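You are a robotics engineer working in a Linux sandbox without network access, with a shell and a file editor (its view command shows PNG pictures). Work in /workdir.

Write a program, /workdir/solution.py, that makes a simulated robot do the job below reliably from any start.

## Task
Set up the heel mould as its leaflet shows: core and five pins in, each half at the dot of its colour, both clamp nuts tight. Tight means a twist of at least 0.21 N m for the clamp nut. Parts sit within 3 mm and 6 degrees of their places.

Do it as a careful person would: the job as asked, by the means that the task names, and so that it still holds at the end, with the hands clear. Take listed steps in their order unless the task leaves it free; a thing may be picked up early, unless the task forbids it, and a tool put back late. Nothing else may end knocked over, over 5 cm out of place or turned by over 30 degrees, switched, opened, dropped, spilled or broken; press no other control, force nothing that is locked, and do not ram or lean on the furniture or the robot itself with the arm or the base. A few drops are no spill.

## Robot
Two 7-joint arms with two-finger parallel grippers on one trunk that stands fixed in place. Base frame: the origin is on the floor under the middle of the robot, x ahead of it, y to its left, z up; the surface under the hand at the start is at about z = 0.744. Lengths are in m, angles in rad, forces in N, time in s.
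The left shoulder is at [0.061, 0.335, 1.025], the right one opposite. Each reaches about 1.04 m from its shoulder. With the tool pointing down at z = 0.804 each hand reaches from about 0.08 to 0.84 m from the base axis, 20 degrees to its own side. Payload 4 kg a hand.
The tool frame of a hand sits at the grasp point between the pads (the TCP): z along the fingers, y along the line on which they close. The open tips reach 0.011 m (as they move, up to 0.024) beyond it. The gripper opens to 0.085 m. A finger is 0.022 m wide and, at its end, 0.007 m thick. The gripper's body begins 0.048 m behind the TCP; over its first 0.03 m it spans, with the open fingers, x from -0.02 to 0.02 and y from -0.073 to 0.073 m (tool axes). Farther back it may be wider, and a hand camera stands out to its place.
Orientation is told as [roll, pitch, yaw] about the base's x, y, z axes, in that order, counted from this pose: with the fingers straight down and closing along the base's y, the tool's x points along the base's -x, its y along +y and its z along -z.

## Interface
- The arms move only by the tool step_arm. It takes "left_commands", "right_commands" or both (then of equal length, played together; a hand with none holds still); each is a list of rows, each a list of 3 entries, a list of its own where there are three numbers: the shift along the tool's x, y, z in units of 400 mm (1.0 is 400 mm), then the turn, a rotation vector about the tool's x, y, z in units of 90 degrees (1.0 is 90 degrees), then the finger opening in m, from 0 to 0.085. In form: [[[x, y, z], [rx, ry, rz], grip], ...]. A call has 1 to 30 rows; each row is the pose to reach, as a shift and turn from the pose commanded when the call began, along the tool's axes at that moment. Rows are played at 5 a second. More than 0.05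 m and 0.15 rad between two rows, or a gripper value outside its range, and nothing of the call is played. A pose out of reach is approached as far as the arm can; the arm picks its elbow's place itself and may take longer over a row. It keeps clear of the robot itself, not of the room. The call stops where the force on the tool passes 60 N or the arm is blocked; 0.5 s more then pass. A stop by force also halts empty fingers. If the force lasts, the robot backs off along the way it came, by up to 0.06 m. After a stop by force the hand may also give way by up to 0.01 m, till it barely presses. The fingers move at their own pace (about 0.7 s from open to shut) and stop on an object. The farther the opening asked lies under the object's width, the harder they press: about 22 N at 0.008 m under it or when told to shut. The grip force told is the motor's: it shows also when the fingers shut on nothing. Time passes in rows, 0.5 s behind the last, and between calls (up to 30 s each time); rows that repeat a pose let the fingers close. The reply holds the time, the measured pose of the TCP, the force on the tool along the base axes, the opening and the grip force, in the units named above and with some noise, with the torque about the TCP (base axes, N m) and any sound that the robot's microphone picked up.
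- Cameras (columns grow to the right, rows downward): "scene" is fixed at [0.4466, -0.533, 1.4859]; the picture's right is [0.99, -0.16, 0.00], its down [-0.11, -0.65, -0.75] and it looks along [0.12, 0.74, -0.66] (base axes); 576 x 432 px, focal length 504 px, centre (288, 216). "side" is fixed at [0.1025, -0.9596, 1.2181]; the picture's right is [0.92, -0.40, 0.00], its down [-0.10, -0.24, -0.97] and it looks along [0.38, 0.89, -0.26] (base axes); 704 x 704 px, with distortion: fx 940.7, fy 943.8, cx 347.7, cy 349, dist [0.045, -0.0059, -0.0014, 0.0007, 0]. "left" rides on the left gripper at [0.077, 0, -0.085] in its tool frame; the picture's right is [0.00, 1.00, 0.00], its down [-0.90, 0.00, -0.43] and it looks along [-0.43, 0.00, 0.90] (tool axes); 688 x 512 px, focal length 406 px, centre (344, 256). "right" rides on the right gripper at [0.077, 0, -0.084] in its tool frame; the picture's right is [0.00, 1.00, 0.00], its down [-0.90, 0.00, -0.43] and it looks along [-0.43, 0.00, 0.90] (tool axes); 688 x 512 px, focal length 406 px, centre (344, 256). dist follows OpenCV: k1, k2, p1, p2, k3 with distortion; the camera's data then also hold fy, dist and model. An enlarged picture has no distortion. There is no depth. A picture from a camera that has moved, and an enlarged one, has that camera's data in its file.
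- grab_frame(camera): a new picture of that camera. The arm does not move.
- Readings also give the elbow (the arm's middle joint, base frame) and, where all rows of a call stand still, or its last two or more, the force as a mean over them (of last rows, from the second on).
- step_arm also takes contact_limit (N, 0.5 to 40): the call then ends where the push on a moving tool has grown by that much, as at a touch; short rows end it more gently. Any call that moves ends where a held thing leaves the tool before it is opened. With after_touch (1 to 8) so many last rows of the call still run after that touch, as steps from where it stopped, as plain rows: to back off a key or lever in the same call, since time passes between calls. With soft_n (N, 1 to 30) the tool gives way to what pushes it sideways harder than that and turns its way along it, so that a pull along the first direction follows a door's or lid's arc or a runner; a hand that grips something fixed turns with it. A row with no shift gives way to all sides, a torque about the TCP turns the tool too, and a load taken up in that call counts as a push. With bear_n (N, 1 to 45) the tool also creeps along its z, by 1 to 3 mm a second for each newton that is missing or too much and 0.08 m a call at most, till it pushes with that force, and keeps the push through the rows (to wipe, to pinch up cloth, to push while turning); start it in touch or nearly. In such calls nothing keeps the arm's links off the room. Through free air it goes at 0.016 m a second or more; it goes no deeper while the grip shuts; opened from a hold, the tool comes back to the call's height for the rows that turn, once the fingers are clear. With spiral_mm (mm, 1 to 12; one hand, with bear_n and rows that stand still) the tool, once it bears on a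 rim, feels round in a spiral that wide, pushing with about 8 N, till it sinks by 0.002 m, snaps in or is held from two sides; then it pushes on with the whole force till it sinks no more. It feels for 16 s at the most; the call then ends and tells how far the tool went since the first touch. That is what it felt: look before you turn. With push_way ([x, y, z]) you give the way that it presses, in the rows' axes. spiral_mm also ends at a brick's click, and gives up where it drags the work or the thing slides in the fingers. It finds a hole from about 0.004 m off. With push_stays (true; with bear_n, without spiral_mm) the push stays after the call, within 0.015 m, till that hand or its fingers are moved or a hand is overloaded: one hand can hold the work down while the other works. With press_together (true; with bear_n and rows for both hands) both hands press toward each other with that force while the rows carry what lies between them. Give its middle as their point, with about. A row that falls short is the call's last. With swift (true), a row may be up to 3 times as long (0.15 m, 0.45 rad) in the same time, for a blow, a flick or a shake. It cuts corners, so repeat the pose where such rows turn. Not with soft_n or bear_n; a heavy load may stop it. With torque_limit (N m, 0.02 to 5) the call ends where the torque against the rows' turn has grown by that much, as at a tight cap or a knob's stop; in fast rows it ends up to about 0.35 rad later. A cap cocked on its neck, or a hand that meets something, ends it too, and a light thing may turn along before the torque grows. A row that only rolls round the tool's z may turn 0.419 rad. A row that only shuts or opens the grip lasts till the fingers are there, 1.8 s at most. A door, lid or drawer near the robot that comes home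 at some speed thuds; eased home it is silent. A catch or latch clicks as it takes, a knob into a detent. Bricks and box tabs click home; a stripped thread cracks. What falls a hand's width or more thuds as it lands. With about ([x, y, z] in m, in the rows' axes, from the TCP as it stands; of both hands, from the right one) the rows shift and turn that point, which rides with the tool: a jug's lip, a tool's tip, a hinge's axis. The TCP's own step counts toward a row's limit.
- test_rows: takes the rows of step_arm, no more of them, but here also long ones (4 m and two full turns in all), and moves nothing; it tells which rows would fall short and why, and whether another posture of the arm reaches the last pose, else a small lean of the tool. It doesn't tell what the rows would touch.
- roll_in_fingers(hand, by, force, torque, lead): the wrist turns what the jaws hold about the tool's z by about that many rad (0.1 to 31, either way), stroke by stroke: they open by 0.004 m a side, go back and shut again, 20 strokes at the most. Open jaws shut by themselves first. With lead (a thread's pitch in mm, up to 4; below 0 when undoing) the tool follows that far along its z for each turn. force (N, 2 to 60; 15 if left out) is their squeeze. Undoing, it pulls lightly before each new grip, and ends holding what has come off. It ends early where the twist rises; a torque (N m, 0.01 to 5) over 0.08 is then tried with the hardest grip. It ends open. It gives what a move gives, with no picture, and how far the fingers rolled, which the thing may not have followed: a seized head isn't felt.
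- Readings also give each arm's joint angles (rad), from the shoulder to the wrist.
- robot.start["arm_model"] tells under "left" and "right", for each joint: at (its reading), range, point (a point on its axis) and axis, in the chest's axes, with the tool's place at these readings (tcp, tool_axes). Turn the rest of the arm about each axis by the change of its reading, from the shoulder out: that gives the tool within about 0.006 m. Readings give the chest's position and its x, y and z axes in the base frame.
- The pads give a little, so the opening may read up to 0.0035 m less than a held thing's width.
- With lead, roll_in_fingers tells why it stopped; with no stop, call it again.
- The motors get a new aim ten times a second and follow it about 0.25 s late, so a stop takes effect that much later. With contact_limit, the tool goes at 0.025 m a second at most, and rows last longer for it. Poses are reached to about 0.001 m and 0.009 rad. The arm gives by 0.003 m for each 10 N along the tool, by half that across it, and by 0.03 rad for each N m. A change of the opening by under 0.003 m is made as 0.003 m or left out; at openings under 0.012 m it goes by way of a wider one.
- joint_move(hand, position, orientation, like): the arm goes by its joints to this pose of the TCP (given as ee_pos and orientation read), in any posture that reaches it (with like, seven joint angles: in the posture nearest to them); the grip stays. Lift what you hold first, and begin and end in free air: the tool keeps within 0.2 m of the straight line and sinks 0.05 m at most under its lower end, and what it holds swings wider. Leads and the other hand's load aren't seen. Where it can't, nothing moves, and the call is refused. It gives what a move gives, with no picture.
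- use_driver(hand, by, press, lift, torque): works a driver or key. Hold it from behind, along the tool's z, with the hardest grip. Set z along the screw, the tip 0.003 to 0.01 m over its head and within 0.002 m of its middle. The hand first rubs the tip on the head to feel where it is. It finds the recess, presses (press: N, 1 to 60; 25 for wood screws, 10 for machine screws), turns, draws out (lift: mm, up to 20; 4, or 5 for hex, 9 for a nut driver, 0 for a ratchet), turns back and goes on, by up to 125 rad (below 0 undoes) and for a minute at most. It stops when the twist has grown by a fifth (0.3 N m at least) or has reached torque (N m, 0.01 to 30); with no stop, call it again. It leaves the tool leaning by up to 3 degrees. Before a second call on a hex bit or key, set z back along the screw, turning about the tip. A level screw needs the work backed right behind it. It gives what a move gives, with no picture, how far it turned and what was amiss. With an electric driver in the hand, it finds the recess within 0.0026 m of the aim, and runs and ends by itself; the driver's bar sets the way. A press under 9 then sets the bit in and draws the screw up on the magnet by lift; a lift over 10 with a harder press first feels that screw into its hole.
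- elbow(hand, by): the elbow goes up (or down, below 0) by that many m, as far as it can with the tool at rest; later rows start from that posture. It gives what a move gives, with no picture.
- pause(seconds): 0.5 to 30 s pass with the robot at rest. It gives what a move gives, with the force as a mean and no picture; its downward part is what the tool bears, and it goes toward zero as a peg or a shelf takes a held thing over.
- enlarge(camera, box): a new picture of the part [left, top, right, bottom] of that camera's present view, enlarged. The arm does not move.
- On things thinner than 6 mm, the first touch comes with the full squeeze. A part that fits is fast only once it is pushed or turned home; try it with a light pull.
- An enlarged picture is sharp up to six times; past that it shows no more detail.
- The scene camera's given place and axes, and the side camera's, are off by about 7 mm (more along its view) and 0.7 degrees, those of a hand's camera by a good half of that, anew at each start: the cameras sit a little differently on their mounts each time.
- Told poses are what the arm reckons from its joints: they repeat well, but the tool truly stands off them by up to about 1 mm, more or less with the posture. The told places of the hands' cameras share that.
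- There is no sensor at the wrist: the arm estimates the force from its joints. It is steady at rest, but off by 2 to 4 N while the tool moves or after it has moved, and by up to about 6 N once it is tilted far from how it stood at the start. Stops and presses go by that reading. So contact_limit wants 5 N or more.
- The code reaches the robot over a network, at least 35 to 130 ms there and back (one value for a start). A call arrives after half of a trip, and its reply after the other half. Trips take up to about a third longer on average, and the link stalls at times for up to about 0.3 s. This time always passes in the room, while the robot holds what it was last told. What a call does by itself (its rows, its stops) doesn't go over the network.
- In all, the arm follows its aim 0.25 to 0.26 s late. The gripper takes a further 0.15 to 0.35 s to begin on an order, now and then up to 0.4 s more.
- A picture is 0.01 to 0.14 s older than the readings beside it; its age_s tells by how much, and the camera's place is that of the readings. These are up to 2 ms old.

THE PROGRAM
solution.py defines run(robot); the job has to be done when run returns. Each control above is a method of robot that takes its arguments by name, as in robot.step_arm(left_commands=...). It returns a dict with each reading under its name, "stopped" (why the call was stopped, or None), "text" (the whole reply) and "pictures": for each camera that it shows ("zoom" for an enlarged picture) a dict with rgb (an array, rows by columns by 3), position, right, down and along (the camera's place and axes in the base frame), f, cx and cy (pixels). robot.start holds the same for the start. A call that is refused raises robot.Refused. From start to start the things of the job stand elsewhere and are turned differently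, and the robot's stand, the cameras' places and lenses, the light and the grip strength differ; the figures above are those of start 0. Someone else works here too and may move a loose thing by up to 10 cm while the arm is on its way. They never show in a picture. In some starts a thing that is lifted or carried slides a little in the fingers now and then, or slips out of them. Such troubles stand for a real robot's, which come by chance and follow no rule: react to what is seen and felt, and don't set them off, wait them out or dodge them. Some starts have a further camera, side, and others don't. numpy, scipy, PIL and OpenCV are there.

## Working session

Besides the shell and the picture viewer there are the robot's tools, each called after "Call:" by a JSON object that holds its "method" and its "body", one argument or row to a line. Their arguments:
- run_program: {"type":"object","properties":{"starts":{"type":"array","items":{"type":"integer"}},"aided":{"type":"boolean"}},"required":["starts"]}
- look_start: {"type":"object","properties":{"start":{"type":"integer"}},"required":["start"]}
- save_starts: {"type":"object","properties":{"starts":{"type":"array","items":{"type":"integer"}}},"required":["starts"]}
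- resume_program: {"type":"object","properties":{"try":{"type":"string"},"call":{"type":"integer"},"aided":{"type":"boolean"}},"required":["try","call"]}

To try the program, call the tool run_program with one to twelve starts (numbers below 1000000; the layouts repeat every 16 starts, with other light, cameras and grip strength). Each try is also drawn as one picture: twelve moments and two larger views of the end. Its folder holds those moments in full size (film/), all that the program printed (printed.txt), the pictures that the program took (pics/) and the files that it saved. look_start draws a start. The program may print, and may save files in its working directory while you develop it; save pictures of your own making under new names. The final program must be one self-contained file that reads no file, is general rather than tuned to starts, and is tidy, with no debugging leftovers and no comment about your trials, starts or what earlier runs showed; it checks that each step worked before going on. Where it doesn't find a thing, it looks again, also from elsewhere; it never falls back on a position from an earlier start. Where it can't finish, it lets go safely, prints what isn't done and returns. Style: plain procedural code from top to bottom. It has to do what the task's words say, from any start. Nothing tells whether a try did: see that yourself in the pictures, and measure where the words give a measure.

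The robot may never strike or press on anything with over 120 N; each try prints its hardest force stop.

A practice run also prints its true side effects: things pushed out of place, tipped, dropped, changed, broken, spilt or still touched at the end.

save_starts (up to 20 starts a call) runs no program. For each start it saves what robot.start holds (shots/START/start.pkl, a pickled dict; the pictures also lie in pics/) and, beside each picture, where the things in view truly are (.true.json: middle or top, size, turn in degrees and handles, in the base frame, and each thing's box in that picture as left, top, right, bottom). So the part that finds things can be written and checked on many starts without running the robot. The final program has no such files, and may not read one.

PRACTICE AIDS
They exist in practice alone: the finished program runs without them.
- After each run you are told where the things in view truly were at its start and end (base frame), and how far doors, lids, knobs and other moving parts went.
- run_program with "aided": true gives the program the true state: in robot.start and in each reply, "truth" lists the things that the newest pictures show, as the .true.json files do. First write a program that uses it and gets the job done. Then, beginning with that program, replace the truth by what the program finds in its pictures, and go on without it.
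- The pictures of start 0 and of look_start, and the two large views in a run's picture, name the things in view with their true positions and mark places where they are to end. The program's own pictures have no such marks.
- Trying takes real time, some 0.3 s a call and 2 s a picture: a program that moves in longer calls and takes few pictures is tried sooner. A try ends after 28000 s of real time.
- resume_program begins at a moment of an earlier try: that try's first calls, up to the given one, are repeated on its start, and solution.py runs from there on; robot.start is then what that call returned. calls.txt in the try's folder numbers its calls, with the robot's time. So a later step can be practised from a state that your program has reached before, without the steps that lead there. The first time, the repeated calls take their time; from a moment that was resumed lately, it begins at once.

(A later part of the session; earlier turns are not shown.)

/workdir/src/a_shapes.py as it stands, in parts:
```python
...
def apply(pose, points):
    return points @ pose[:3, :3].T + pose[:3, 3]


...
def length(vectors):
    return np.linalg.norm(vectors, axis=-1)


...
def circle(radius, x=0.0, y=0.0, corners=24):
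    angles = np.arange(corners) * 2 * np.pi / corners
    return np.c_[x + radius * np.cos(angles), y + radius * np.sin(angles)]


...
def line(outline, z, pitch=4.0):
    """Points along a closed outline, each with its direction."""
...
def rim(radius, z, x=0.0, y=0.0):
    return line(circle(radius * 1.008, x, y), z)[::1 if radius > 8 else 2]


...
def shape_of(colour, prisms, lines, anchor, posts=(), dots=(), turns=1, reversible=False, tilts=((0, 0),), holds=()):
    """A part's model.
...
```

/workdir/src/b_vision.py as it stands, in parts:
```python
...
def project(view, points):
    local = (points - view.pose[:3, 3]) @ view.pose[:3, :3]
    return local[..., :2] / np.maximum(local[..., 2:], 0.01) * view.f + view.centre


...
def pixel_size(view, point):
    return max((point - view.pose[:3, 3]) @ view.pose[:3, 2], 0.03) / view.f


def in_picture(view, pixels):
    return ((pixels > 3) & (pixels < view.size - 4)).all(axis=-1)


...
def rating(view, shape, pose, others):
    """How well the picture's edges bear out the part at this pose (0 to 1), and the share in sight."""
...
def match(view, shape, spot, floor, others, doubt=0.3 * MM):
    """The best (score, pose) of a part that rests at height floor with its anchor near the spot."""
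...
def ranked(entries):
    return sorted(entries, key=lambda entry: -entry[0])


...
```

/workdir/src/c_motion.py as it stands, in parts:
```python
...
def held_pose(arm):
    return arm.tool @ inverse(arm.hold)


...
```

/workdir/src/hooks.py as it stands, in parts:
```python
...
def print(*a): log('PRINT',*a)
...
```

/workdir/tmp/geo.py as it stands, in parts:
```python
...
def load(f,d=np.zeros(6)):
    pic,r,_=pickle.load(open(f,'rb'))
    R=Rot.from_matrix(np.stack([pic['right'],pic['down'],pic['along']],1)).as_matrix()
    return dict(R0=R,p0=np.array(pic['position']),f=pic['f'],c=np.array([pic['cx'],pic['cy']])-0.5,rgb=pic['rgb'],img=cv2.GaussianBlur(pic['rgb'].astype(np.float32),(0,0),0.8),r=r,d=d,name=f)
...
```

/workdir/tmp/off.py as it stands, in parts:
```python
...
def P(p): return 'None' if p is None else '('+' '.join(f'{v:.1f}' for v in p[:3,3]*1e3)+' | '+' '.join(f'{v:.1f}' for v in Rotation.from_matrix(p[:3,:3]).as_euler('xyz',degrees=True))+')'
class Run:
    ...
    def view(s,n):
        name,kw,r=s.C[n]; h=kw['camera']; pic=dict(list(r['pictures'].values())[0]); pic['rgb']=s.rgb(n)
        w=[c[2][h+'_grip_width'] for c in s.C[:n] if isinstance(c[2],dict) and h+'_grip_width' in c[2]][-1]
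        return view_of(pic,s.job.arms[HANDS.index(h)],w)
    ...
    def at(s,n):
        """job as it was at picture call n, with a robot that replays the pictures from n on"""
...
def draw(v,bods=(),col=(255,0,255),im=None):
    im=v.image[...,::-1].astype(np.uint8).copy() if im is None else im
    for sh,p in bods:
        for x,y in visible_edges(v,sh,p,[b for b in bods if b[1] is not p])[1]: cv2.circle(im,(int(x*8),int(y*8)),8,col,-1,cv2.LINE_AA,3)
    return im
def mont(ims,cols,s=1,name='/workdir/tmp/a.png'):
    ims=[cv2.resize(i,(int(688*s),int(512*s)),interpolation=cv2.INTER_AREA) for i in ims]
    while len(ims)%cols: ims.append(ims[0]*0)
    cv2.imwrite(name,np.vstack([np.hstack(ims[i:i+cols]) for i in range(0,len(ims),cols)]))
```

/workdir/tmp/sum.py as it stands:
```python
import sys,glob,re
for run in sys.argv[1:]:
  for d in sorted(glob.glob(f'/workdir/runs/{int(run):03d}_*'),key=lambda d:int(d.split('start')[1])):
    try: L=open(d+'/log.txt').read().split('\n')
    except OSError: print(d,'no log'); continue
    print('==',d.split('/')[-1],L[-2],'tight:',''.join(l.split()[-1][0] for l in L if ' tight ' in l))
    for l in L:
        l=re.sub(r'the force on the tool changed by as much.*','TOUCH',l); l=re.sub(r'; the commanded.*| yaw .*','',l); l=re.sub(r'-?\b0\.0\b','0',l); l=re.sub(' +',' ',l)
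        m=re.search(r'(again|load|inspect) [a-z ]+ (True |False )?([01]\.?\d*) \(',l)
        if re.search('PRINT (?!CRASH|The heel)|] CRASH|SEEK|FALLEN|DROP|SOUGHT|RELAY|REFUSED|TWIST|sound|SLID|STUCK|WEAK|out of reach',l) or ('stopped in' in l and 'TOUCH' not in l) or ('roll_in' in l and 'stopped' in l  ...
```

```bash
cd /workdir && python3 tmp/sum.py 20 | grep -v "inspect pin False 0.[0-3]" | cut -c1-150 | head -150
```

```text
== 020_start0 [458 1065s] cpu 37 tight: TFTT
   [68 139s] < step_arm stopped in row 4 (left hand): the held thing left the tool
   [68 139s] PRINT Setback: the core slipped out of the fingers.
   [68 139s] SEEK core [490. 179. 30.]
   [73 146s] SOUGHT core 0.94 (474.8 186.6 744.5 | 0 0 152.8) err [ 0. -0.1 -0.5] tilt 0
   [84 165s] load core 0.89 (-2.1 0 2.1 | 0 -2.7 0.1) SLID err [-0.2 -0.6 0. ] tilt 7
   [147 258s] < step_arm stopped in row 4 (left hand): the held thing left the tool
   [147 258s] PRINT Setback: the pin slipped out of the fingers.
   [147 258s] SEEK pin [778. 139. 36.]
   [177 276s] SOUGHT pin 0.86 (774.5 202.6 749.2 | 0.9 -0.2 93.1) err [-0.2 0.5 0.2] tilt 0
   [274 432s] < step_arm stopped in row 4 (left hand): the held thing left the tool
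   [274 432s] PRINT Setback: the red half slipped out of the fingers.
   [274 432s] SEEK red half [544. 392. 96.]
   [278 437s] SOUGHT red half 0.97 (493.6 456.0 744.3 | 0 0 -34.5) err [-0.6 -0.4 0.3] tilt 0
   [433 1002s] < roll_in_fingers fingers rolled: 2.618 / strokes: 3 / stopped: it turns too hard, or the strokes slip, at about 0.28 N m | it turns to
== 020_start16 [470 1082s] cpu 107 tight: 
   [136 248s] STUCK (0.2 0.3 2.9 | -0.1 -0.1 0.2) [-0.5, -0.1, 7.8]
   [232 389s] load red half 0.93 (0.3 -0.3 2.6 | -0.3 5.0 -1.2) SLID err [ 0.4 -0.9 -1. ] tilt 5
   [245 411s] < step_arm stopped in row 4 (left hand): the held thing left the tool
   [245 411s] PRINT Setback: the blue half slipped out of the fingers.
   [245 411s] SEEK blue half [610. 280. 96.]
   [255 436s] FALLEN blue half 0
   [273 493s] PRINT Setback: the blue half is nowhere to be seen.
   [273 493s] SEEK blue half [610. 280. 96.]
   [283 520s] FALLEN blue half 0
   [301 577s] PRINT Setback: the blue half is nowhere to be seen.
   [301 577s] SEEK blue half [610. 280. 96.]
   [311 604s] FALLEN blue half 0
   [329 661s] PRINT Setback: the blue half is nowhere to be seen.
   [329 661s] SEEK blue half [610. 280. 96.]
   [339 688s] FALLEN blue half 0
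   [357 745s] PRINT Setback: the blue half is nowhere to be seen.
   [357 745s] SEEK blue half [610. 280. 96.]
   [367 772s] FALLEN blue half 0
   [385 829s] PRINT Setback: the blue half is nowhere to be seen.
   [385 829s] SEEK blue half [610. 280. 96.]
   [395 856s] FALLEN blue half 0
   [413 912s] PRINT Setback: the blue half is nowhere to be seen.
   [413 912s] SEEK blue half [610. 280. 96.]
   [423 940s] FALLEN blue half 0
   [441 996s] PRINT Setback: the blue half is nowhere to be seen.
   [441 996s] SEEK blue half [610. 280. 96.]
   [451 1023s] FALLEN blue half 0
   [469 1079s] PRINT Setback: the blue half is nowhere to be seen.
   [470 1082s] PRINT Not done: blue half, top plate, sprue bush, clamp nut, clamp nut, tightening the nuts.
== 020_start17 [648 1466s] cpu 65 tight: FFTFTT
   [75 163s] load core 0.62 (-1.4 0.2 0.6 | -0.3 0 0.7) err [-0. 0.9 -0.7] tilt 10
   [76 167s] < step_arm stopped in row 4 (left hand): the held thing left the tool
   [76 167s] PRINT Setback: the core slipped out of the fingers.
   [76 167s] SEEK core [ 597. -103. 27.]
   [83 176s] SOUGHT core 0.89 (596.3 -105.1 750.6 | 0.1 0.2 -96.4) err [-0.3 -0.6 0.6] tilt 0
   [90 190s] < step_arm stopped in row 4 (right hand): the held thing left the tool
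   [90 190s] PRINT Setback: the pin slipped out of the fingers.
   [90 190s] SEEK pin [ 692. -132. 95.]
   [104 209s] inspect pin False 0.51 (0.1 0.8 0.1 | -0.7 -1.0 0) err [-0.4 0.7 0.6] tilt 6
   [127 229s] FALLEN pin 0.83
   [127 229s] SOUGHT pin 0.83 (676.8 -60.6 764.5 | 179.6 90.0 -96.4) err [-48.6 10.3 4.5] tilt 0
   [127 229s] PLAN pin left RELAY 10.6 (680.5 -25.7 787.7 | 0 45.0 84.0) (726.0 -128.9 787.1 | 0 -45.0 -90.8)
   [132 246s] again pin 0.4 () err [-48.6 10.3 4.5] tilt 0
   [132 246s] PRINT Setback: the pin isn't where it was.
   [132 246s] SEEK pin [677. -61. 24.]
   [145 259s] inspect pin False 0.45 (0.2 1.4 0.2 | 1.4 -1.1 0) err [-0.4 0.5 0.7] tilt 6
   [169 285s] FALLEN pin 0.92
   [169 285s] SOUGHT pin 0.92 (710.2 -75.1 758.3 | 0 89.8 89.1) err [-16.5 -4.1 -1.7] tilt 0
   [169 285s] PLAN pin right RELAY 12.5 (704.1 -80.1 780.7 | -20.8 -43.3 103.6) (705.6 -140.5 787.2 | 0 45.0 149.2)
   [174 303s] again pin 0.46 () err [-16.5 -4.1 -1.7] tilt 0
   [174 303s] PRINT Setback: the pin isn't where it was.
   [174 303s] SEEK pin [711. -45. 18.]
   [189 324s] inspect pin False 0.47 (0.1 1.3 0.5 | 0.6 -0.2 0) err [-0.4 0.6 1. ] tilt 6
   [214 351s] FALLEN pin 0.76
   [214 351s] SOUGHT pin 0.76 (616.6 -84.8 762.0 | 0 16.9 -134.1) err [-113.5 0. 16.4] tilt 0
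   [220 370s] again pin 0.36 () err [-113.5 0. 16.4] tilt 0
   [220 370s] PRINT Setback: the pin isn't where it was.
   [220 370s] SEEK pin [617. -85. 22.]
   [238 396s] inspect pin True 0.61 (0.3 -0.1 1.5 | -4.3 0.5 0) err [-0.5 0.9 2.1] tilt 6
   [254 396s] SOUGHT pin 0.84 (727.5 -23.6 745.5 | 0 -1.1 89.2) err [-0.5 0.1 0.5] tilt 0
   [408 624s] PLAN blue half left RELAY 5.6 (742.2 21.8 781.6 | 0 12.0 162.5) (322.2 -132.5 781.7 | 0 12.0 0)
   [419 652s] SEEK blue half [ 325. -165. -0.]
   [425 670s] SOUGHT blue half 0.94 (324.3 -164.2 740.5 | 0 0 -0.5) err [-0.5 -0.3 0.5] tilt 0
   [450 716s] < step_arm heard: thud / stopped in row 6 (right hand): the held thing left the tool
   [450 716s] PRINT Setback: the top plate slipped out of the fingers.
   [450 716s] SEEK top plate [462. -12. 95.]
   [456 729s] SOUGHT top plate 0.91 (407.7 24.1 740.8 | 0 0 100.5) err [-0.3 -0.9 0.8] tilt 0
   [460 742s] again top plate 0.05 () err [ 47.7 -48.9 0.8] tilt 0
   [460 742s] PRINT Setback: the top plate isn't where it was.
   [460 742s] SEEK top plate [408. 24. 0.]
   [465 754s] SOUGHT top plate 0.89 (359.7 72.8 740.9 | 0 0 100.8) err [-0.3 -0.2 0.9] tilt 0
   [490 803s] < step_arm stopped in row 4 (right hand): the held thing left the tool
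   [490 803s] PRINT Setback: the sprue bush slipped out of the fingers.
   [490 803s] SEEK sprue bush [ 556. -339. 96.]
   [503 828s] FALLEN sprue bush 0.63
   [503 828s] SOUGHT sprue bush 0.63 (545.1 -396.0 740.7 | -1.4 -0.4 0) err [-0. 0.3 0.5] tilt 0
   [533 867s] load clamp nut 0.81 (0.5 -0.2 -0.2 | -0.2 0.3 -3.8) SLID err [0.1 0.4 0.2] tilt 0
   [571 1075s] load clamp nut 0.88 (-0.2 0.7 -0.1 | -0.1 0.4 -3.7) SLID err [0.2 0.1 0.4] tilt 0
   [609 1353s] < roll_in_fingers fingers rolled: 1.902 / strokes: 3 / stopped: it turns too hard, or the strokes slip, at about 0.21 N m | it turns to
== 020_start18 [446 1183s] cpu 33 tight: FFTFTT
   [168 304s] STUCK (0.2 -0.2 2.2 | -0.1 0.1 -0.2) [-0.7, 0.5, 3.8]
   [173 305s] load pin 0.88 (0.9 -0.4 -0.8 | -0.3 -4.0 -0.4) SLID err [-0.3 -0.8 0.8] tilt 1
   [231 397s] again red half 0.09 () err [-40.1 -41.1 -0. ] tilt 0
   [231 397s] PRINT Setback: the red half isn't where it was.
   [231 397s] SEEK red half [580. 17. 0.]
   [235 404s] SOUGHT red half 0.95 (621.7 62.0 731.0 | 0 0 172.9) err [-0.8 0.7 -0. ] tilt 0
   [250 432s] PLAN blue half left RELAY 5.9 (783.9 45.6 772.8 | 0 20.0 -168.0) (398.5 -122.5 772.8 | 0 20.0 0)
   [261 461s] SEEK blue half [ 400. -154. 0.]
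   [267 479s] SOUGHT blue half 0.96 (400.9 -152.8 730.9 | 0 0 -0.5) err [ 1.1 1. -0.1] tilt 0
   [293 528s] load top plate 0.88 (2.3 0.7 5.8 | -0.1 -1.6 0.2) SLID err [0.1 0.1 0.3] tilt 2
   [407 1090s] < roll_in_fingers fingers rolled: 1.501 / strokes: 3 / stopped: it turns too hard, or the strokes slip, at about 0.31 N m | it turns to
== 020_start19 [204 331s] cpu 56 tight: 
   [196 294s] < step_arm stopped in row 6 (left hand): the held thing left the tool
   [196 294s] PRINT Setback: the pin slipped out of the fingers.
   [196 294s] SEEK pin [737. 221. 95.]
   [203 304s] SOUGHT pin 0.77 (737.9 247.6 732.9 | 179.3 90.0 69.8) err [-1.1 -0.6 -1.1] tilt 90
   [203 304s] PRINT Setback: there is no way to grip the pin where it is.
   [203 304s] PRINT Setback: there is no way to grip the pin where it is.
   [203 304s] PRINT Setback: there is no way to grip the pin where it is.
   [203 304s] PRINT Setback: there is no way to grip the pin where it is.
   [203 304s] PRINT Setback: there is no way to grip the pin where it is.
   [203 304s] PRINT Setback: there is no way to grip the pin where it is.
   [203 304s] PRINT Setback: there is no way to grip the pin where it is.
   [203 304s] PRINT Setback: there is no way to grip the pin where it is.
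   [204 331s] PRINT Not done: pin, chase frame, red half, blue half, top plate, sprue bush, clamp nut, clamp nut, tightening the nuts.
== 020_start20 [503 994s] cpu 60 tight: 
   [153 259s] < step_arm stopped in row 4 (right hand): the held thing left the tool
   [153 259s] PRINT Setback: the pin slipped out of the fingers.
   [153 259s] SEEK pin [700. -2. 35.]
   [154 260s] < step_arm stopped in row 1 (right hand): the held thing left the tool
   [154 260s] PRINT Setback: the right hand was stopped on its way.
   [154 260s] SEEK pin [700. -2. 35.]
   [175 282s] inspect pin False 0.55 (0.3 0.2 0.8 | 0.2 0.6 0) err [-1. -0.4 0.4] tilt 7
   [191 309s] FALLEN pin 0.72
   [191 309s] SOUGHT pin 0.72 (797.5 29.1 820.2 | 180.0 4.8 -21.8) err [100.4 0.6 35.3] tilt 0
   [196 328s] again pin 0.36 () err [100.4 0.6 35.3] tilt 0
   [196 328s] PRINT Setback: the pin isn't where it was.
   [196 328s] SEEK pin [795. 30. 41.]
   [217 351s] inspect pin True 0.57 (-0.2 0.2 0.6 | 0.1 0.7 0) err [-0.9 -0.4 0.2] tilt 7
   [225 351s] SOUGHT pin 0.84 (691.8 61.1 754.7 | 0 0.8 96.8) err [-0.2 0.3 -0.3] tilt 0
   [285 442s] load pin 0.88 (-0.1 0.5 1.1 | -0.1 5.5 0) SLID err [-0.1 -0.1 -0.4] tilt 6
   [388 621s] < step_arm heard: thud / stopped in row 13 (left hand): the held thing left the tool
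   [388 621s] PRINT Setback: the clamp nut slipped out of the fingers.
   [388 621s] SEEK clamp nut [439. -79. 96.]
   [400 652s] FALLEN clamp nut 0
   [429 701s] PRINT Setback: the clamp nut is nowhere to be seen.
   [468 920s] SEEK clamp nut [439. -79. 96.]
   [478 940s] FALLEN clamp nut 0
   [502 988s] SOUGHT clamp nut 0.56 (507.1 -410.8 764.1 | -23.0 -90.0 84.8) err [ 121.9 -207.7 5.1] tilt 0
   [502 988s] PRINT Setback: there is no way to grip the clamp nut where it is.
   [502 988s] PRINT Setback: there is no way to grip the clamp nut where it is.
   [502 988s] PRINT Setback: there is no way to grip the clamp nut where it is.
   [502 988s] PRINT Setback: there is no way to grip the clamp nut where it is.
   [502 988s] PRINT Setback: there is no way to grip the clamp nut where it is.
```

```bash
cd /workdir && for d in runs/0{08,09,10,11,12,13,14,15,16,17,20}_*; do [ -f $d/log.txt ] && echo "$d picks $(grep -c picked $d/log.txt) slips $(grep -c 'slipped out' $d/log.txt) slid $(grep -c SLID $d/log.txt) force $(grep picked $d/log.txt | awk '{s+=$NF} END {if (NR) printf "%.1f", s/NR}')"; done | sed 's/runs.//' | sort -t t -k3 -n | column -c 200
```

```text
bash: column: command not found
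```

```bash
cd /workdir && cat tmp/calls.py; python3 tmp/calls.py 20:16 240 247; cat tmp/sh.py
```

```text
import pickle,sys,glob,numpy as np
d=glob.glob('/workdir/runs/%03d_start%s'%(int(sys.argv[1].split(':')[0]),(sys.argv[1].split(':')+['*'])[1]))[0]
C=pickle.load(open(d+'/calls.pkl','rb')); a=int(sys.argv[2]) if len(sys.argv)>2 else 0; b=int(sys.argv[3]) if len(sys.argv)>3 else len(C)
for i,(n,kw,r) in enumerate(C):
    if not a<=i<=b or n in('start','grab_frame','enlarge'): continue
    if isinstance(r,str): print(i,n,r); continue
    h=kw.get('hand') or ('left' if 'left_commands' in kw else 'right')
    print(i,n[:4],h[0],len(kw.get(h+'_commands',[])),{k[:6]:v for k,v in kw.items() if 'commands' not in k and k!='hand'} or '',r['t'],r[h+'_ee_pos'],*((np.round(r[h+'_joint angles'],2),np.round(r[h+'_elbow'],2)) if '-j' in sys.argv else (r[h+'_orientation'],'F',r[h+'_force'],'M',r[h+'_moment'],'w',r[h+'_grip_width'],r[h+'_finger_force'])),'STOP' if r['stopped'] else '')
240 step l 16  403.0 [0.6233, 0.2729, 0.8419] [0.0, -0.003, -2.749] F [-0.1, -1.7, 2.2] M [0.2, -0.32, -0.09] w 0.0248 0.1 
242 step l 15 {'contac': 10.0} 406.8 [0.6239, 0.2726, 0.7864] [-0.002, -0.003, -2.749] F [2.3, -0.1, 1.9] M [0.11, 0.42, 0.1] w 0.0248 0.1 
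243 step l 2  408.2 [0.6238, 0.2726, 0.7867] [0.0, -0.002, -2.749] F [1.9, -0.4, 2.2] M [0.13, 0.33, 0.09] w 0.0155 28.9 
244 step l 4  409.6 [0.6236, 0.2726, 0.8165] [0.0, -0.003, -2.749] F [1.2, -2.6, -0.7] M [0.32, 0.02, -0.2] w 0.0155 29.0 
245 step l 17  410.9 [0.6298, 0.2543, 0.8823] [-0.005, 0.0, -2.611] F [0.6, -1.2, 2.9] M [-0.01, 0.16, -0.06] w 0.0 23.6 STOP
246 step l 26  416.7 [0.6199, 0.2957, 1.0575] [0.002, 0.443, 1.571] F [-0.1, -1.7, 1.0] M [0.29, -0.3, -0.09] w 0.0 23.2 
247 step l 2  418.7 [0.6204, 0.2952, 1.0577] [0.002, 0.442, 1.572] F [-1.8, -1.8, 2.3] M [0.32, -0.4, 0.04] w 0.0853 0.1 
exec(open('/workdir/tmp/off.py').read())
r=Run(int(sys.argv[1]),int(sys.argv[2])); ims=[]; s=0.6; cols=2; dr=False
for a in sys.argv[3:]:
    if a[0]=='s': s=float(a[1:]); continue
    if a[0]=='c': cols=int(a[1:]); continue
    if a=='d': dr=True; continue
    ns=[int(a)] if '-' not in a else [n for n in sorted(r.frames+r.zooms) if int(a.split('-')[0])<=n<=int(a.split('-')[1])]
    for n in ns:
        j=r.at(n); v=r.view(n); im=draw(v,bodies(j) if dr else []); cv2.putText(im,str(n),(5,25),0,0.9,(0,255,255),2); ims.append(im)
mont(ims,cols,s)
```

```bash
cd /workdir && for d in runs/0{08,09,10,11,12,13,14,15,16,17,20}_*; do [ -f $d/log.txt ] && echo "$d p$(grep -c picked $d/log.txt) slips $(grep -c 'slipped out' $d/log.txt) slid $(grep -c SLID $d/log.txt) F$(grep picked $d/log.txt | awk '{s+=$NF} END {if (NR) printf "%.0f", s/NR}')"; done | sed 's/runs.//; s/_start/ /' | sort -k2 -n | paste - - - ; python3 tmp/sh.py 20 16 248-255 s0.6 c3
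```

```text
008 0 p0 slips 0 slid 0 F	016 0 p3 slips 1 slid 0 F20	020 0 p14 slips 3 slid 1 F21
015 1 p14 slips 0 slid 0 F38	008 2 p0 slips 0 slid 0 F	016 2 p16 slips 0 slid 2 F19
015 3 p14 slips 0 slid 0 F29	010 4 p2 slips 0 slid 0 F19	011 4 p11 slips 0 slid 0 F19
012 4 p13 slips 0 slid 0 F19	013 4 p13 slips 0 slid 0 F20	015 5 p13 slips 0 slid 0 F35
015 6 p0 slips 0 slid 0 F	016 6 p13 slips 0 slid 1 F19	008 7 p0 slips 0 slid 0 F
016 7 p14 slips 0 slid 2 F32	015 8 p2 slips 0 slid 0 F19	017 8 p13 slips 0 slid 1 F19
008 9 p0 slips 0 slid 0 F	009 9 p2 slips 2 slid 0 F34	015 9 p13 slips 1 slid 0 F34
008 10 p0 slips 0 slid 0 F	017 10 p13 slips 0 slid 2 F26	008 11 p0 slips 0 slid 0 F
016 11 p15 slips 0 slid 0 F26	017 12 p13 slips 0 slid 2 F28	017 13 p13 slips 1 slid 0 F21
016 14 p14 slips 0 slid 2 F27	017 15 p13 slips 0 slid 2 F39	017 16 p4 slips 0 slid 6 F26
020 16 p9 slips 1 slid 1 F27	020 17 p17 slips 4 slid 2 F19	020 18 p14 slips 0 slid 2 F18
020 19 p6 slips 1 slid 0 F41	020 20 p13 slips 2 slid 1 F37	
```

View /workdir/tmp/a.png

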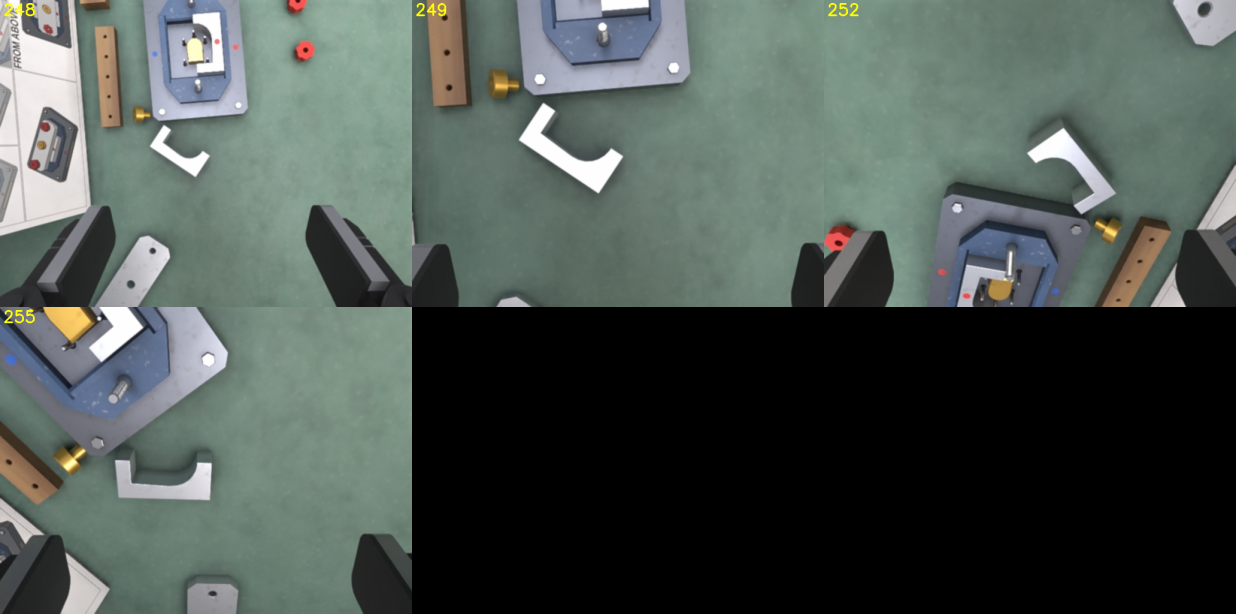

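```bash
cd /workdir && export OMP_NUM_THREADS=1 OPENBLAS_NUM_THREADS=1 && cat > tmp/q.py <<'E'
exec(open('/workdir/tmp/off.py').read())
ims=[]
r=Run(20,20)
for n in sorted(r.frames+r.zooms):
    if 388<n<430:
        j=r.at(n); v=r.view(n); px=project(v,np.array([0.346,0.109,0.764]))
        if in_picture(v,px):
            im=draw(v,[]); cv2.putText(im,str(n),(5,25),0,0.9,(0,255,255),2); ims.append(im); print(n,px)
ims=ims[:4]
r=Run(20,19)
for n in [n for n in sorted(r.frames+r.zooms) if n>196][-2:]:
    j=r.at(n); ims.append(draw(r.view(n),[]))
mont(ims,3,0.7)
E
python3 tmp/q.py
```

```text
393 [252.33   63.715]
394 [339.146 272.252]
403 [152.01   71.307]
404 [343.921 246.078]
419 [536.969 324.372]
420 [348.618 240.185]
424 [535.498 134.572]
425 [347.712 233.377]
429 [145.547 439.737]
```

View /workdir/tmp/a.png

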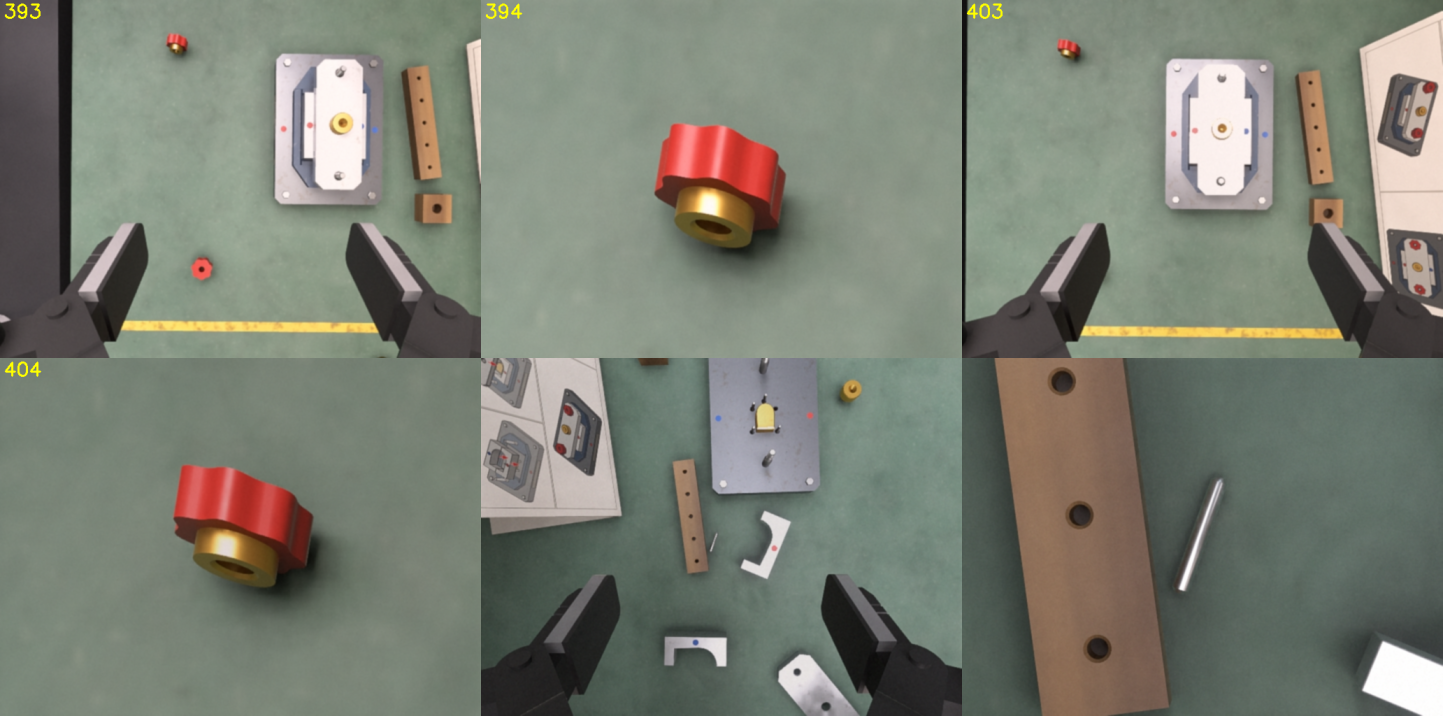

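```bash
cd /workdir && export OMP_NUM_THREADS=1 OPENBLAS_NUM_THREADS=1 && cat > tmp/q.py <<'E'
exec(open('/workdir/tmp/off.py').read())
r=Run(20,20); j=r.at(394)
def nut(h,rb,hole=4.3):
    angles = np.arange(56) * 2 * np.pi / 56
    outline = circle(1, corners=56) * (14.02 + 1.05 * np.cos(7 * angles))[:, None]
    return shape_of("red", [(circle(rb), 0, h), (circle(14.6), h, 18)], [line(outline, 18), line(outline, h)[::2], rim(4.32, 18), rim(rb, 0), rim(hole,0)],((0, 0, 13), "red", 14), turns=7, tilts=((0, -90),(0,90)))
ims=[]
for n in (394,404,420,425):
    v=r.view(n); res=[]
    for h in (5,6,6.5,7,7.5,8):
        for rb in (8,8.5,9):
            s=nut(h,rb); sc,p=match(v,s,np.array([0.346,0.109,0.764]),j.floor,[]); res.append((sc,h,rb,s,p))
    res=ranked(res); print(n,[(round(a,2),b,c) for a,b,c,_,_ in res[:4]],P(res[0][4]),rating(v,res[0][3],res[0][4],[]))
    ims.append(draw(v,[(res[0][3],res[0][4])])[100:400,150:550])
r=Run(20,19); n=[n for n in sorted(r.frames+r.zooms) if n>196][-1]; ims.append(draw(r.view(n),[])[150:350,200:470])
mont(ims,3,0.7)
E
python3 tmp/q.py
```

```text
394 [(np.float64(0.47), 6, 8.5), (np.float64(0.46), 5, 8.5), (np.float64(0.46), 8, 8), (np.float64(0.46), 7.5, 8.5)] (360.0 105.2 764.1 | -2.5 90.0 166.6) (np.float32(0.4887617), np.float64(1.0))
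404 [(np.float64(0.45), 7.5, 9), (np.float64(0.44), 8, 8), (np.float64(0.44), 6, 9), (np.float64(0.43), 6, 8)] (344.5 99.4 764.1 | -10.9 -90.0 -88.8) (np.float32(0.5342129), np.float64(1.0))
420 [(np.float64(0.7), 6.5, 8.5), (np.float64(0.7), 6, 8.5), (np.float64(0.69), 6.5, 9), (np.float64(0.69), 8, 9)] (346.6 99.2 764.1 | 175.4 -90.0 83.9) (np.float32(0.7219482), np.float64(1.0))
425 [(np.float64(0.65), 8, 9), (np.float64(0.63), 7.5, 8.5), (np.float64(0.63), 8, 8.5), (np.float64(0.62), 6.5, 8.5)] (344.6 99.4 764.1 | -152.2 -90.0 53.4) (np.float32(0.66292137), np.float64(1.0))
```

View /workdir/tmp/a.png

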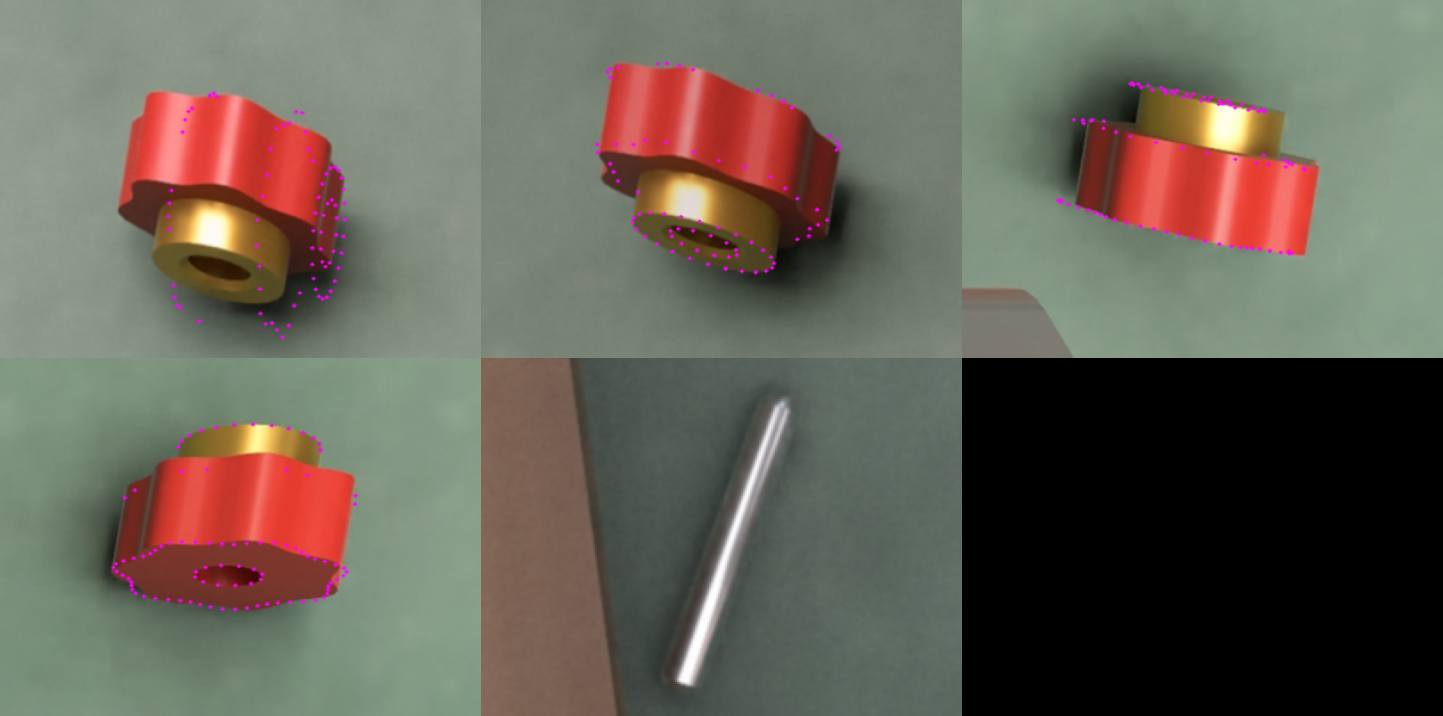

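```bash
cd /workdir && export OMP_NUM_THREADS=1 OPENBLAS_NUM_THREADS=1 && grep -h "load pin\|again pin\|SOUGHT pin\|inspect pin True" runs/019_start20/log.txt | cut -c1-150 | head -50; grep -h "load pin" runs/020_start18/log.txt | head -3
```

```text
[176 373s]  again pin 0.86 (-1.0 -0.6 0.0 | -0.0 0.0 0.0) err [ 0.  -0.7 -0.3] tilt 0 yaw -83.0
[185 392s]  again pin rack 0.96 (-0.2 -0.4 -0.0 | -0.0 0.0 0.1) 
[195 400s]  inspect pin True 0.87 (-0.4 0.1 0.1 | 0.3 0.8 0.0) err [-0.6  0.1 -0.3] tilt 0 yaw -151.0
[199 400s]  inspect pin True 0.88 (0.2 0.1 0.1 | -0.1 -0.7 0.0) err [ 0.3  0.1 -0.3] tilt 0 yaw -83.0
[203 400s]  inspect pin True 0.87 (0.0 0.3 0.2 | 0.7 -0.3 -0.0) err [-0.6  0.7 -0.2] tilt 0 yaw -83.0
[207 400s]  inspect pin True 0.85 (0.2 -0.1 0.1 | -0.0 -0.6 0.0) err [-0.3  0.6 -0.3] tilt 0 yaw -83.0
[211 400s]  inspect pin True 0.87 (0.2 0.1 0.1 | 0.6 -0.6 -0.0) err [-0.3  0.4 -0.3] tilt 0 yaw -83.0
[211 400s]  SOUGHT pin 0.87 (691.6 61.5 754.8 | 0.6 -0.6 97.0) err [-0.3  0.4 -0.3] tilt 0 yaw -83.0
[214 409s]  again pin 0.84 (0.1 0.1 0.0 | 0.0 0.0 -0.5) err [-0.2  0.3 -0.2] tilt 0 yaw -83.0
[222 420s]  load pin 0.88 (-0.5 0.0 -0.2 | 0.0 -1.1 0.0)  err [ 0.3  0.3 -0.2] tilt 1 yaw 150.0
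[234 436s]  inspect pin True 0.85 (-0.0 0.1 -0.0 | 0.9 -0.8 -0.0) err [-0.2  0.2 -0.2] tilt 1 yaw 149.0
[237 443s]  again pin 0.87 (0.4 -0.4 0.0 | -0.0 0.0 0.1) err [-0.6  0.1 -0.3] tilt 0 yaw -83.0
[246 463s]  again pin rack 0.89 (-0.2 -0.1 0.1 | 0.0 0.0 -0.1) 
[255 471s]  inspect pin True 0.88 (0.1 -0.2 -0.0 | -0.1 -0.2 0.0) err [-0.5  0.1 -0.3] tilt 0 yaw -151.0
[259 471s]  inspect pin True 0.89 (0.3 0.2 -0.0 | -0.3 -0.3 -0.0) err [ 0.2  0.1 -0.3] tilt 0 yaw -83.0
[263 471s]  inspect pin True 0.87 (-0.2 0.4 0.1 | 0.3 1.1 0.0) err [-0.6  0.6 -0.2] tilt 0 yaw -83.0
[267 471s]  inspect pin True 0.61 (1.0 -0.4 0.4 | 0.6 -2.7 -0.0) err [-0.6 -0.3  0.1] tilt 7 yaw -81.0
[267 471s]  SOUGHT pin 0.61 (696.1 30.4 755.1 | 0.6 -2.7 96.9) err [-0.6 -0.3  0.1] tilt 7 yaw -81.0
[270 482s]  again pin 0.46 () err [-0.6 -0.3  0.1] tilt 7 yaw -81.0
[273 487s]  again pin rack 0.97 (-0.1 0.2 0.1 | -0.0 0.0 -0.0) 
[282 495s]  inspect pin True 0.87 (0.1 -0.1 -0.1 | 0.7 0.0 0.0) err [-0.5  0.2 -0.3] tilt 0 yaw -151.0
[286 495s]  inspect pin True 0.87 (0.2 0.2 -0.2 | 0.6 0.2 0.0) err [ 0.2 -0.  -0.4] tilt 0 yaw -83.0
[290 495s]  inspect pin True 0.84 (-0.1 0.1 0.0 | 0.1 0.9 0.0) err [-0.6  0.7 -0.2] tilt 0 yaw -83.0
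[294 495s]  inspect pin True 0.58 (0.0 0.3 0.2 | 2.3 -0.7 -0.0) err [-1.  -0.8  0. ] tilt 7 yaw -81.0
[294 495s]  SOUGHT pin 0.58 (695.4 29.3 755.0 | 2.3 -0.7 96.9) err [-1.  -0.8  0. ] tilt 7 yaw -81.0
[297 506s]  again pin 0.56 (-1.0 -1.1 0.0 | 0.0 -0.0 0.9) err [0.1 0.1 0. ] tilt 7 yaw -81.0
[305 516s]  load pin 0.85 (0.1 -0.4 0.7 | 0.2 -2.3 0.1)  err [-0.4  0.5 -0.7] tilt 3 yaw -59.0
[317 530s]  inspect pin True 0.91 (-0.2 0.5 -0.1 | 0.8 1.2 0.0) err [ 0.   0.3 -0.3] tilt 1 yaw -60.0
[322 544s]  again pin 0.92 (0.5 0.1 0.0 | 0.0 0.0 -0.1) err [-0.5 -0.8 -0.2] tilt 0 yaw -84.0
[331 566s]  again pin rack 0.93 (1.8 0.2 -0.0 | -0.0 0.0 0.2) 
[333 566s]  SOUGHT pin 0.81 (675.8 -5.4 751.6 | -177.7 90.0 18.9) err [ 0.4  0.3 -0.4] tilt 90 yaw -72.0
[337 583s]  again pin 0.61 (0.0 0.2 1.1 | 1.1 -0.0 0.0) err [ 1.5  0.7 -0.4] tilt 90 yaw -72.0
[350 614s]  SOUGHT pin 0.57 (258.6 -40.2 751.6 | 179.8 90.0 179.6) err [-0.4 -0.3 -0.4] tilt 90 yaw -90.0
[355 639s]  again pin 0.86 (0.0 1.0 -0.2 | 0.3 -0.0 0.0) err [-0.3  0.7 -0.4] tilt 90 yaw -90.0
[363 653s]  load pin 0.88 (-0.5 0.1 -0.2 | 0.3 0.3 0.9)  err [ 0.  -0.5  0.1] tilt 179 yaw 125.0
[375 668s]  inspect pin True 0.8 (0.2 0.2 -0.3 | -1.4 1.1 -0.0) err [-0.7 -0.6 -0.5] tilt 175 yaw 123.0
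[380 684s]  again pin 0.85 (-0.7 -1.2 0.0 | -0.0 -0.0 -0.1) err [ 0.5  0.3 -0.4] tilt 0 yaw -82.0
[393 709s]  again pin rack 0.92 (-0.1 -0.2 -0.0 | -0.0 0.0 -0.0) 
[402 717s]  inspect pin True 0.89 (0.2 0.3 -0.1 | 0.6 -0.1 -0.0) err [ 0.1 -0.2 -0.3] tilt 0 yaw -138.0
[425 739s]  SOUGHT pin 0.77 (603.1 -27.2 771.4 | 0.0 2.2 130.8) err [ 0.7  0.2 -0.6] tilt 1 yaw -90.0
[428 744s]  again pin 0.91 (-0.1 0.1 -0.0 | 0.1 0.0 -2.3) err [ 0.7  0.1 -0.6] tilt 1 yaw -90.0
[436 754s]  load pin 0.86 (-0.1 -0.3 -0.5 | -0.2 -1.8 -0.0)  err [ 0.1  0.1 -0.2] tilt 2 yaw -25.0
[450 771s]  inspect pin True 0.87 (-0.2 0.4 0.1 | 0.3 0.3 0.0) err [ 0.5  0.4 -0.1] tilt 1 yaw -33.0
[453 776s]  again pin 0.87 (-0.3 0.5 0.0 | -0.0 -0.0 -0.0) err [ 0.3 -0.7 -0.3] tilt 0 yaw -138.0
[461 795s]  again pin rack 0.86 (0.2 -0.3 0.0 | -0.0 -0.0 0.2) 
[493 824s]  SOUGHT pin 0.73 (546.1 -121.7 751.4 | 180.0 90.0 0.0) err [-30.9 -86.7 -23.6] tilt 175 yaw 123.0
[497 835s]  again pin 0.0 () err [-30.9 -86.7 -23.6] tilt 175 yaw 123.0
[535 879s]  SOUGHT pin 0.59 (625.6 -189.0 766.8 | -180.0 57.8 94.9) err [ -80.3 -137.7  -11.2] tilt 0 yaw -138.0
[538 884s]  again pin 0.35 () err [ -80.3 -137.7  -11.2] tilt 0 yaw -138.0
[576 927s]  SOUGHT pin 0.73 (589.9 -283.0 764.1 | -0.3 90.0 179.9) err [  12.9 -248.1  -10.9] tilt 175 yaw 123.0
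[96 202s]  load pin 0.91 (0.1 0.5 0.2 | -0.5 0.4 -0.0)  err [0.8 0.1 0.5] tilt 1 yaw 159.0
[120 236s]  load pin 0.82 (0.1 0.1 0.6 | -0.5 1.8 0.1)  err [0.1 0.5 0.5] tilt 0 yaw 159.0
[143 272s]  load pin 0.79 (0.4 0.2 -0.1 | -0.8 0.1 -0.1)  err [ 0.8 -0.3  0.7] tilt 1 yaw 144.0
```

```bash
cd /workdir && export OMP_NUM_THREADS=1 OPENBLAS_NUM_THREADS=1 && cat >> tmp/off.py <<'E'
def crop(v,pt,rad,im=None,txt=''):
    im=draw(v,[]) if im is None else im; c=project(v,np.array(pt)); k=256/(rad/pixel_size(v,np.array(pt)))
    o=cv2.warpAffine(im,np.array([[k,0,344-k*c[0]],[0,k,256-k*c[1]]]),(688,512),flags=cv2.INTER_CUBIC); cv2.putText(o,str(txt),(5,35),0,1.2,(0,255,255),2); return o
E
cat > tmp/q.py <<'E'
exec(open('/workdir/tmp/off.py').read())
r=Run(19,20); ims=[]
for n in (220,222,361,363):
    j=r.at(n); a=[a for a in j.arms if a.load][0]; ims.append(crop(r.view(n),apply(held_pose(a),a.load.shape.middle),0.02,txt=n))
for n in (333,337,355,214,373,375,267,270):
    j=r.at(n); v=r.view(n); c=min((np.array(t['centre']) for t in r.truth['core pin']),key=lambda c:length(project(v,c)-v.size/2)); ims.append(crop(v,c,0.02,txt=n))
mont(ims,4,0.55)
E
python3 tmp/q.py
```

```text
(no output)
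```

View /workdir/tmp/a.png

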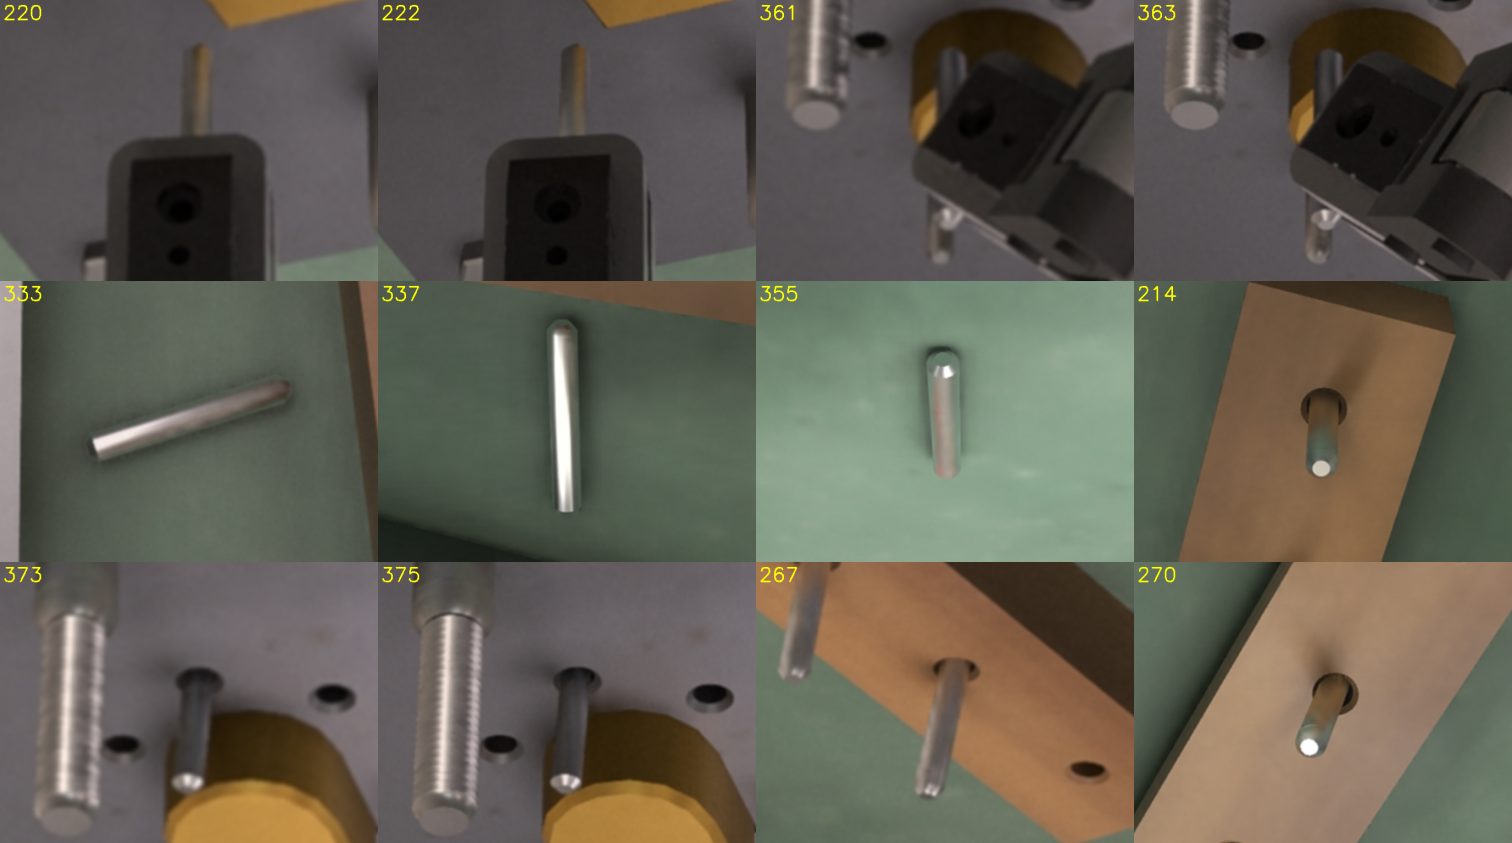

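```bash
cd /workdir
cp -r src tmp/src_020; cat tmp/ed.py; python3 - <<'E'
import pickle
C=pickle.load(open('/workdir/runs/019_start20/calls.pkl','rb'))
for n in (333,363):
    tr=C[n][2]['truth']; tr=tr['things'] if isinstance(tr,dict) else tr
    print([t for t in tr if t['name']=='core pin' and t['tilt']>20])
E
```

```text
def sub(p,*pairs):
    p='/workdir/src/'+p if '/' not in p else p
    s=open(p).read()
    for a,b in pairs:
        if isinstance(a,tuple):
            i=s.index(a[0]); j=s.index(a[1],i+1) if a[1] else len(s); s=s[:i]+b+s[j:]
        else:
            assert a in s,(p,a); s=s.replace(a,b)
    open(p,'w').write(s)
[{'name': 'core pin', 'centre': [0.661, -0.01, 0.752], 'size': [0.004, 0.004, 0.03], 'yaw': -72.0, 'tilt': 90, 'foot_top_z': [0.749, 0.755]}]
[{'name': 'core pin', 'centre': [0.56, -0.034, 0.8], 'size': [0.004, 0.004, 0.03], 'yaw': 125.0, 'tilt': 179, 'foot_top_z': [0.785, 0.815]}]
```

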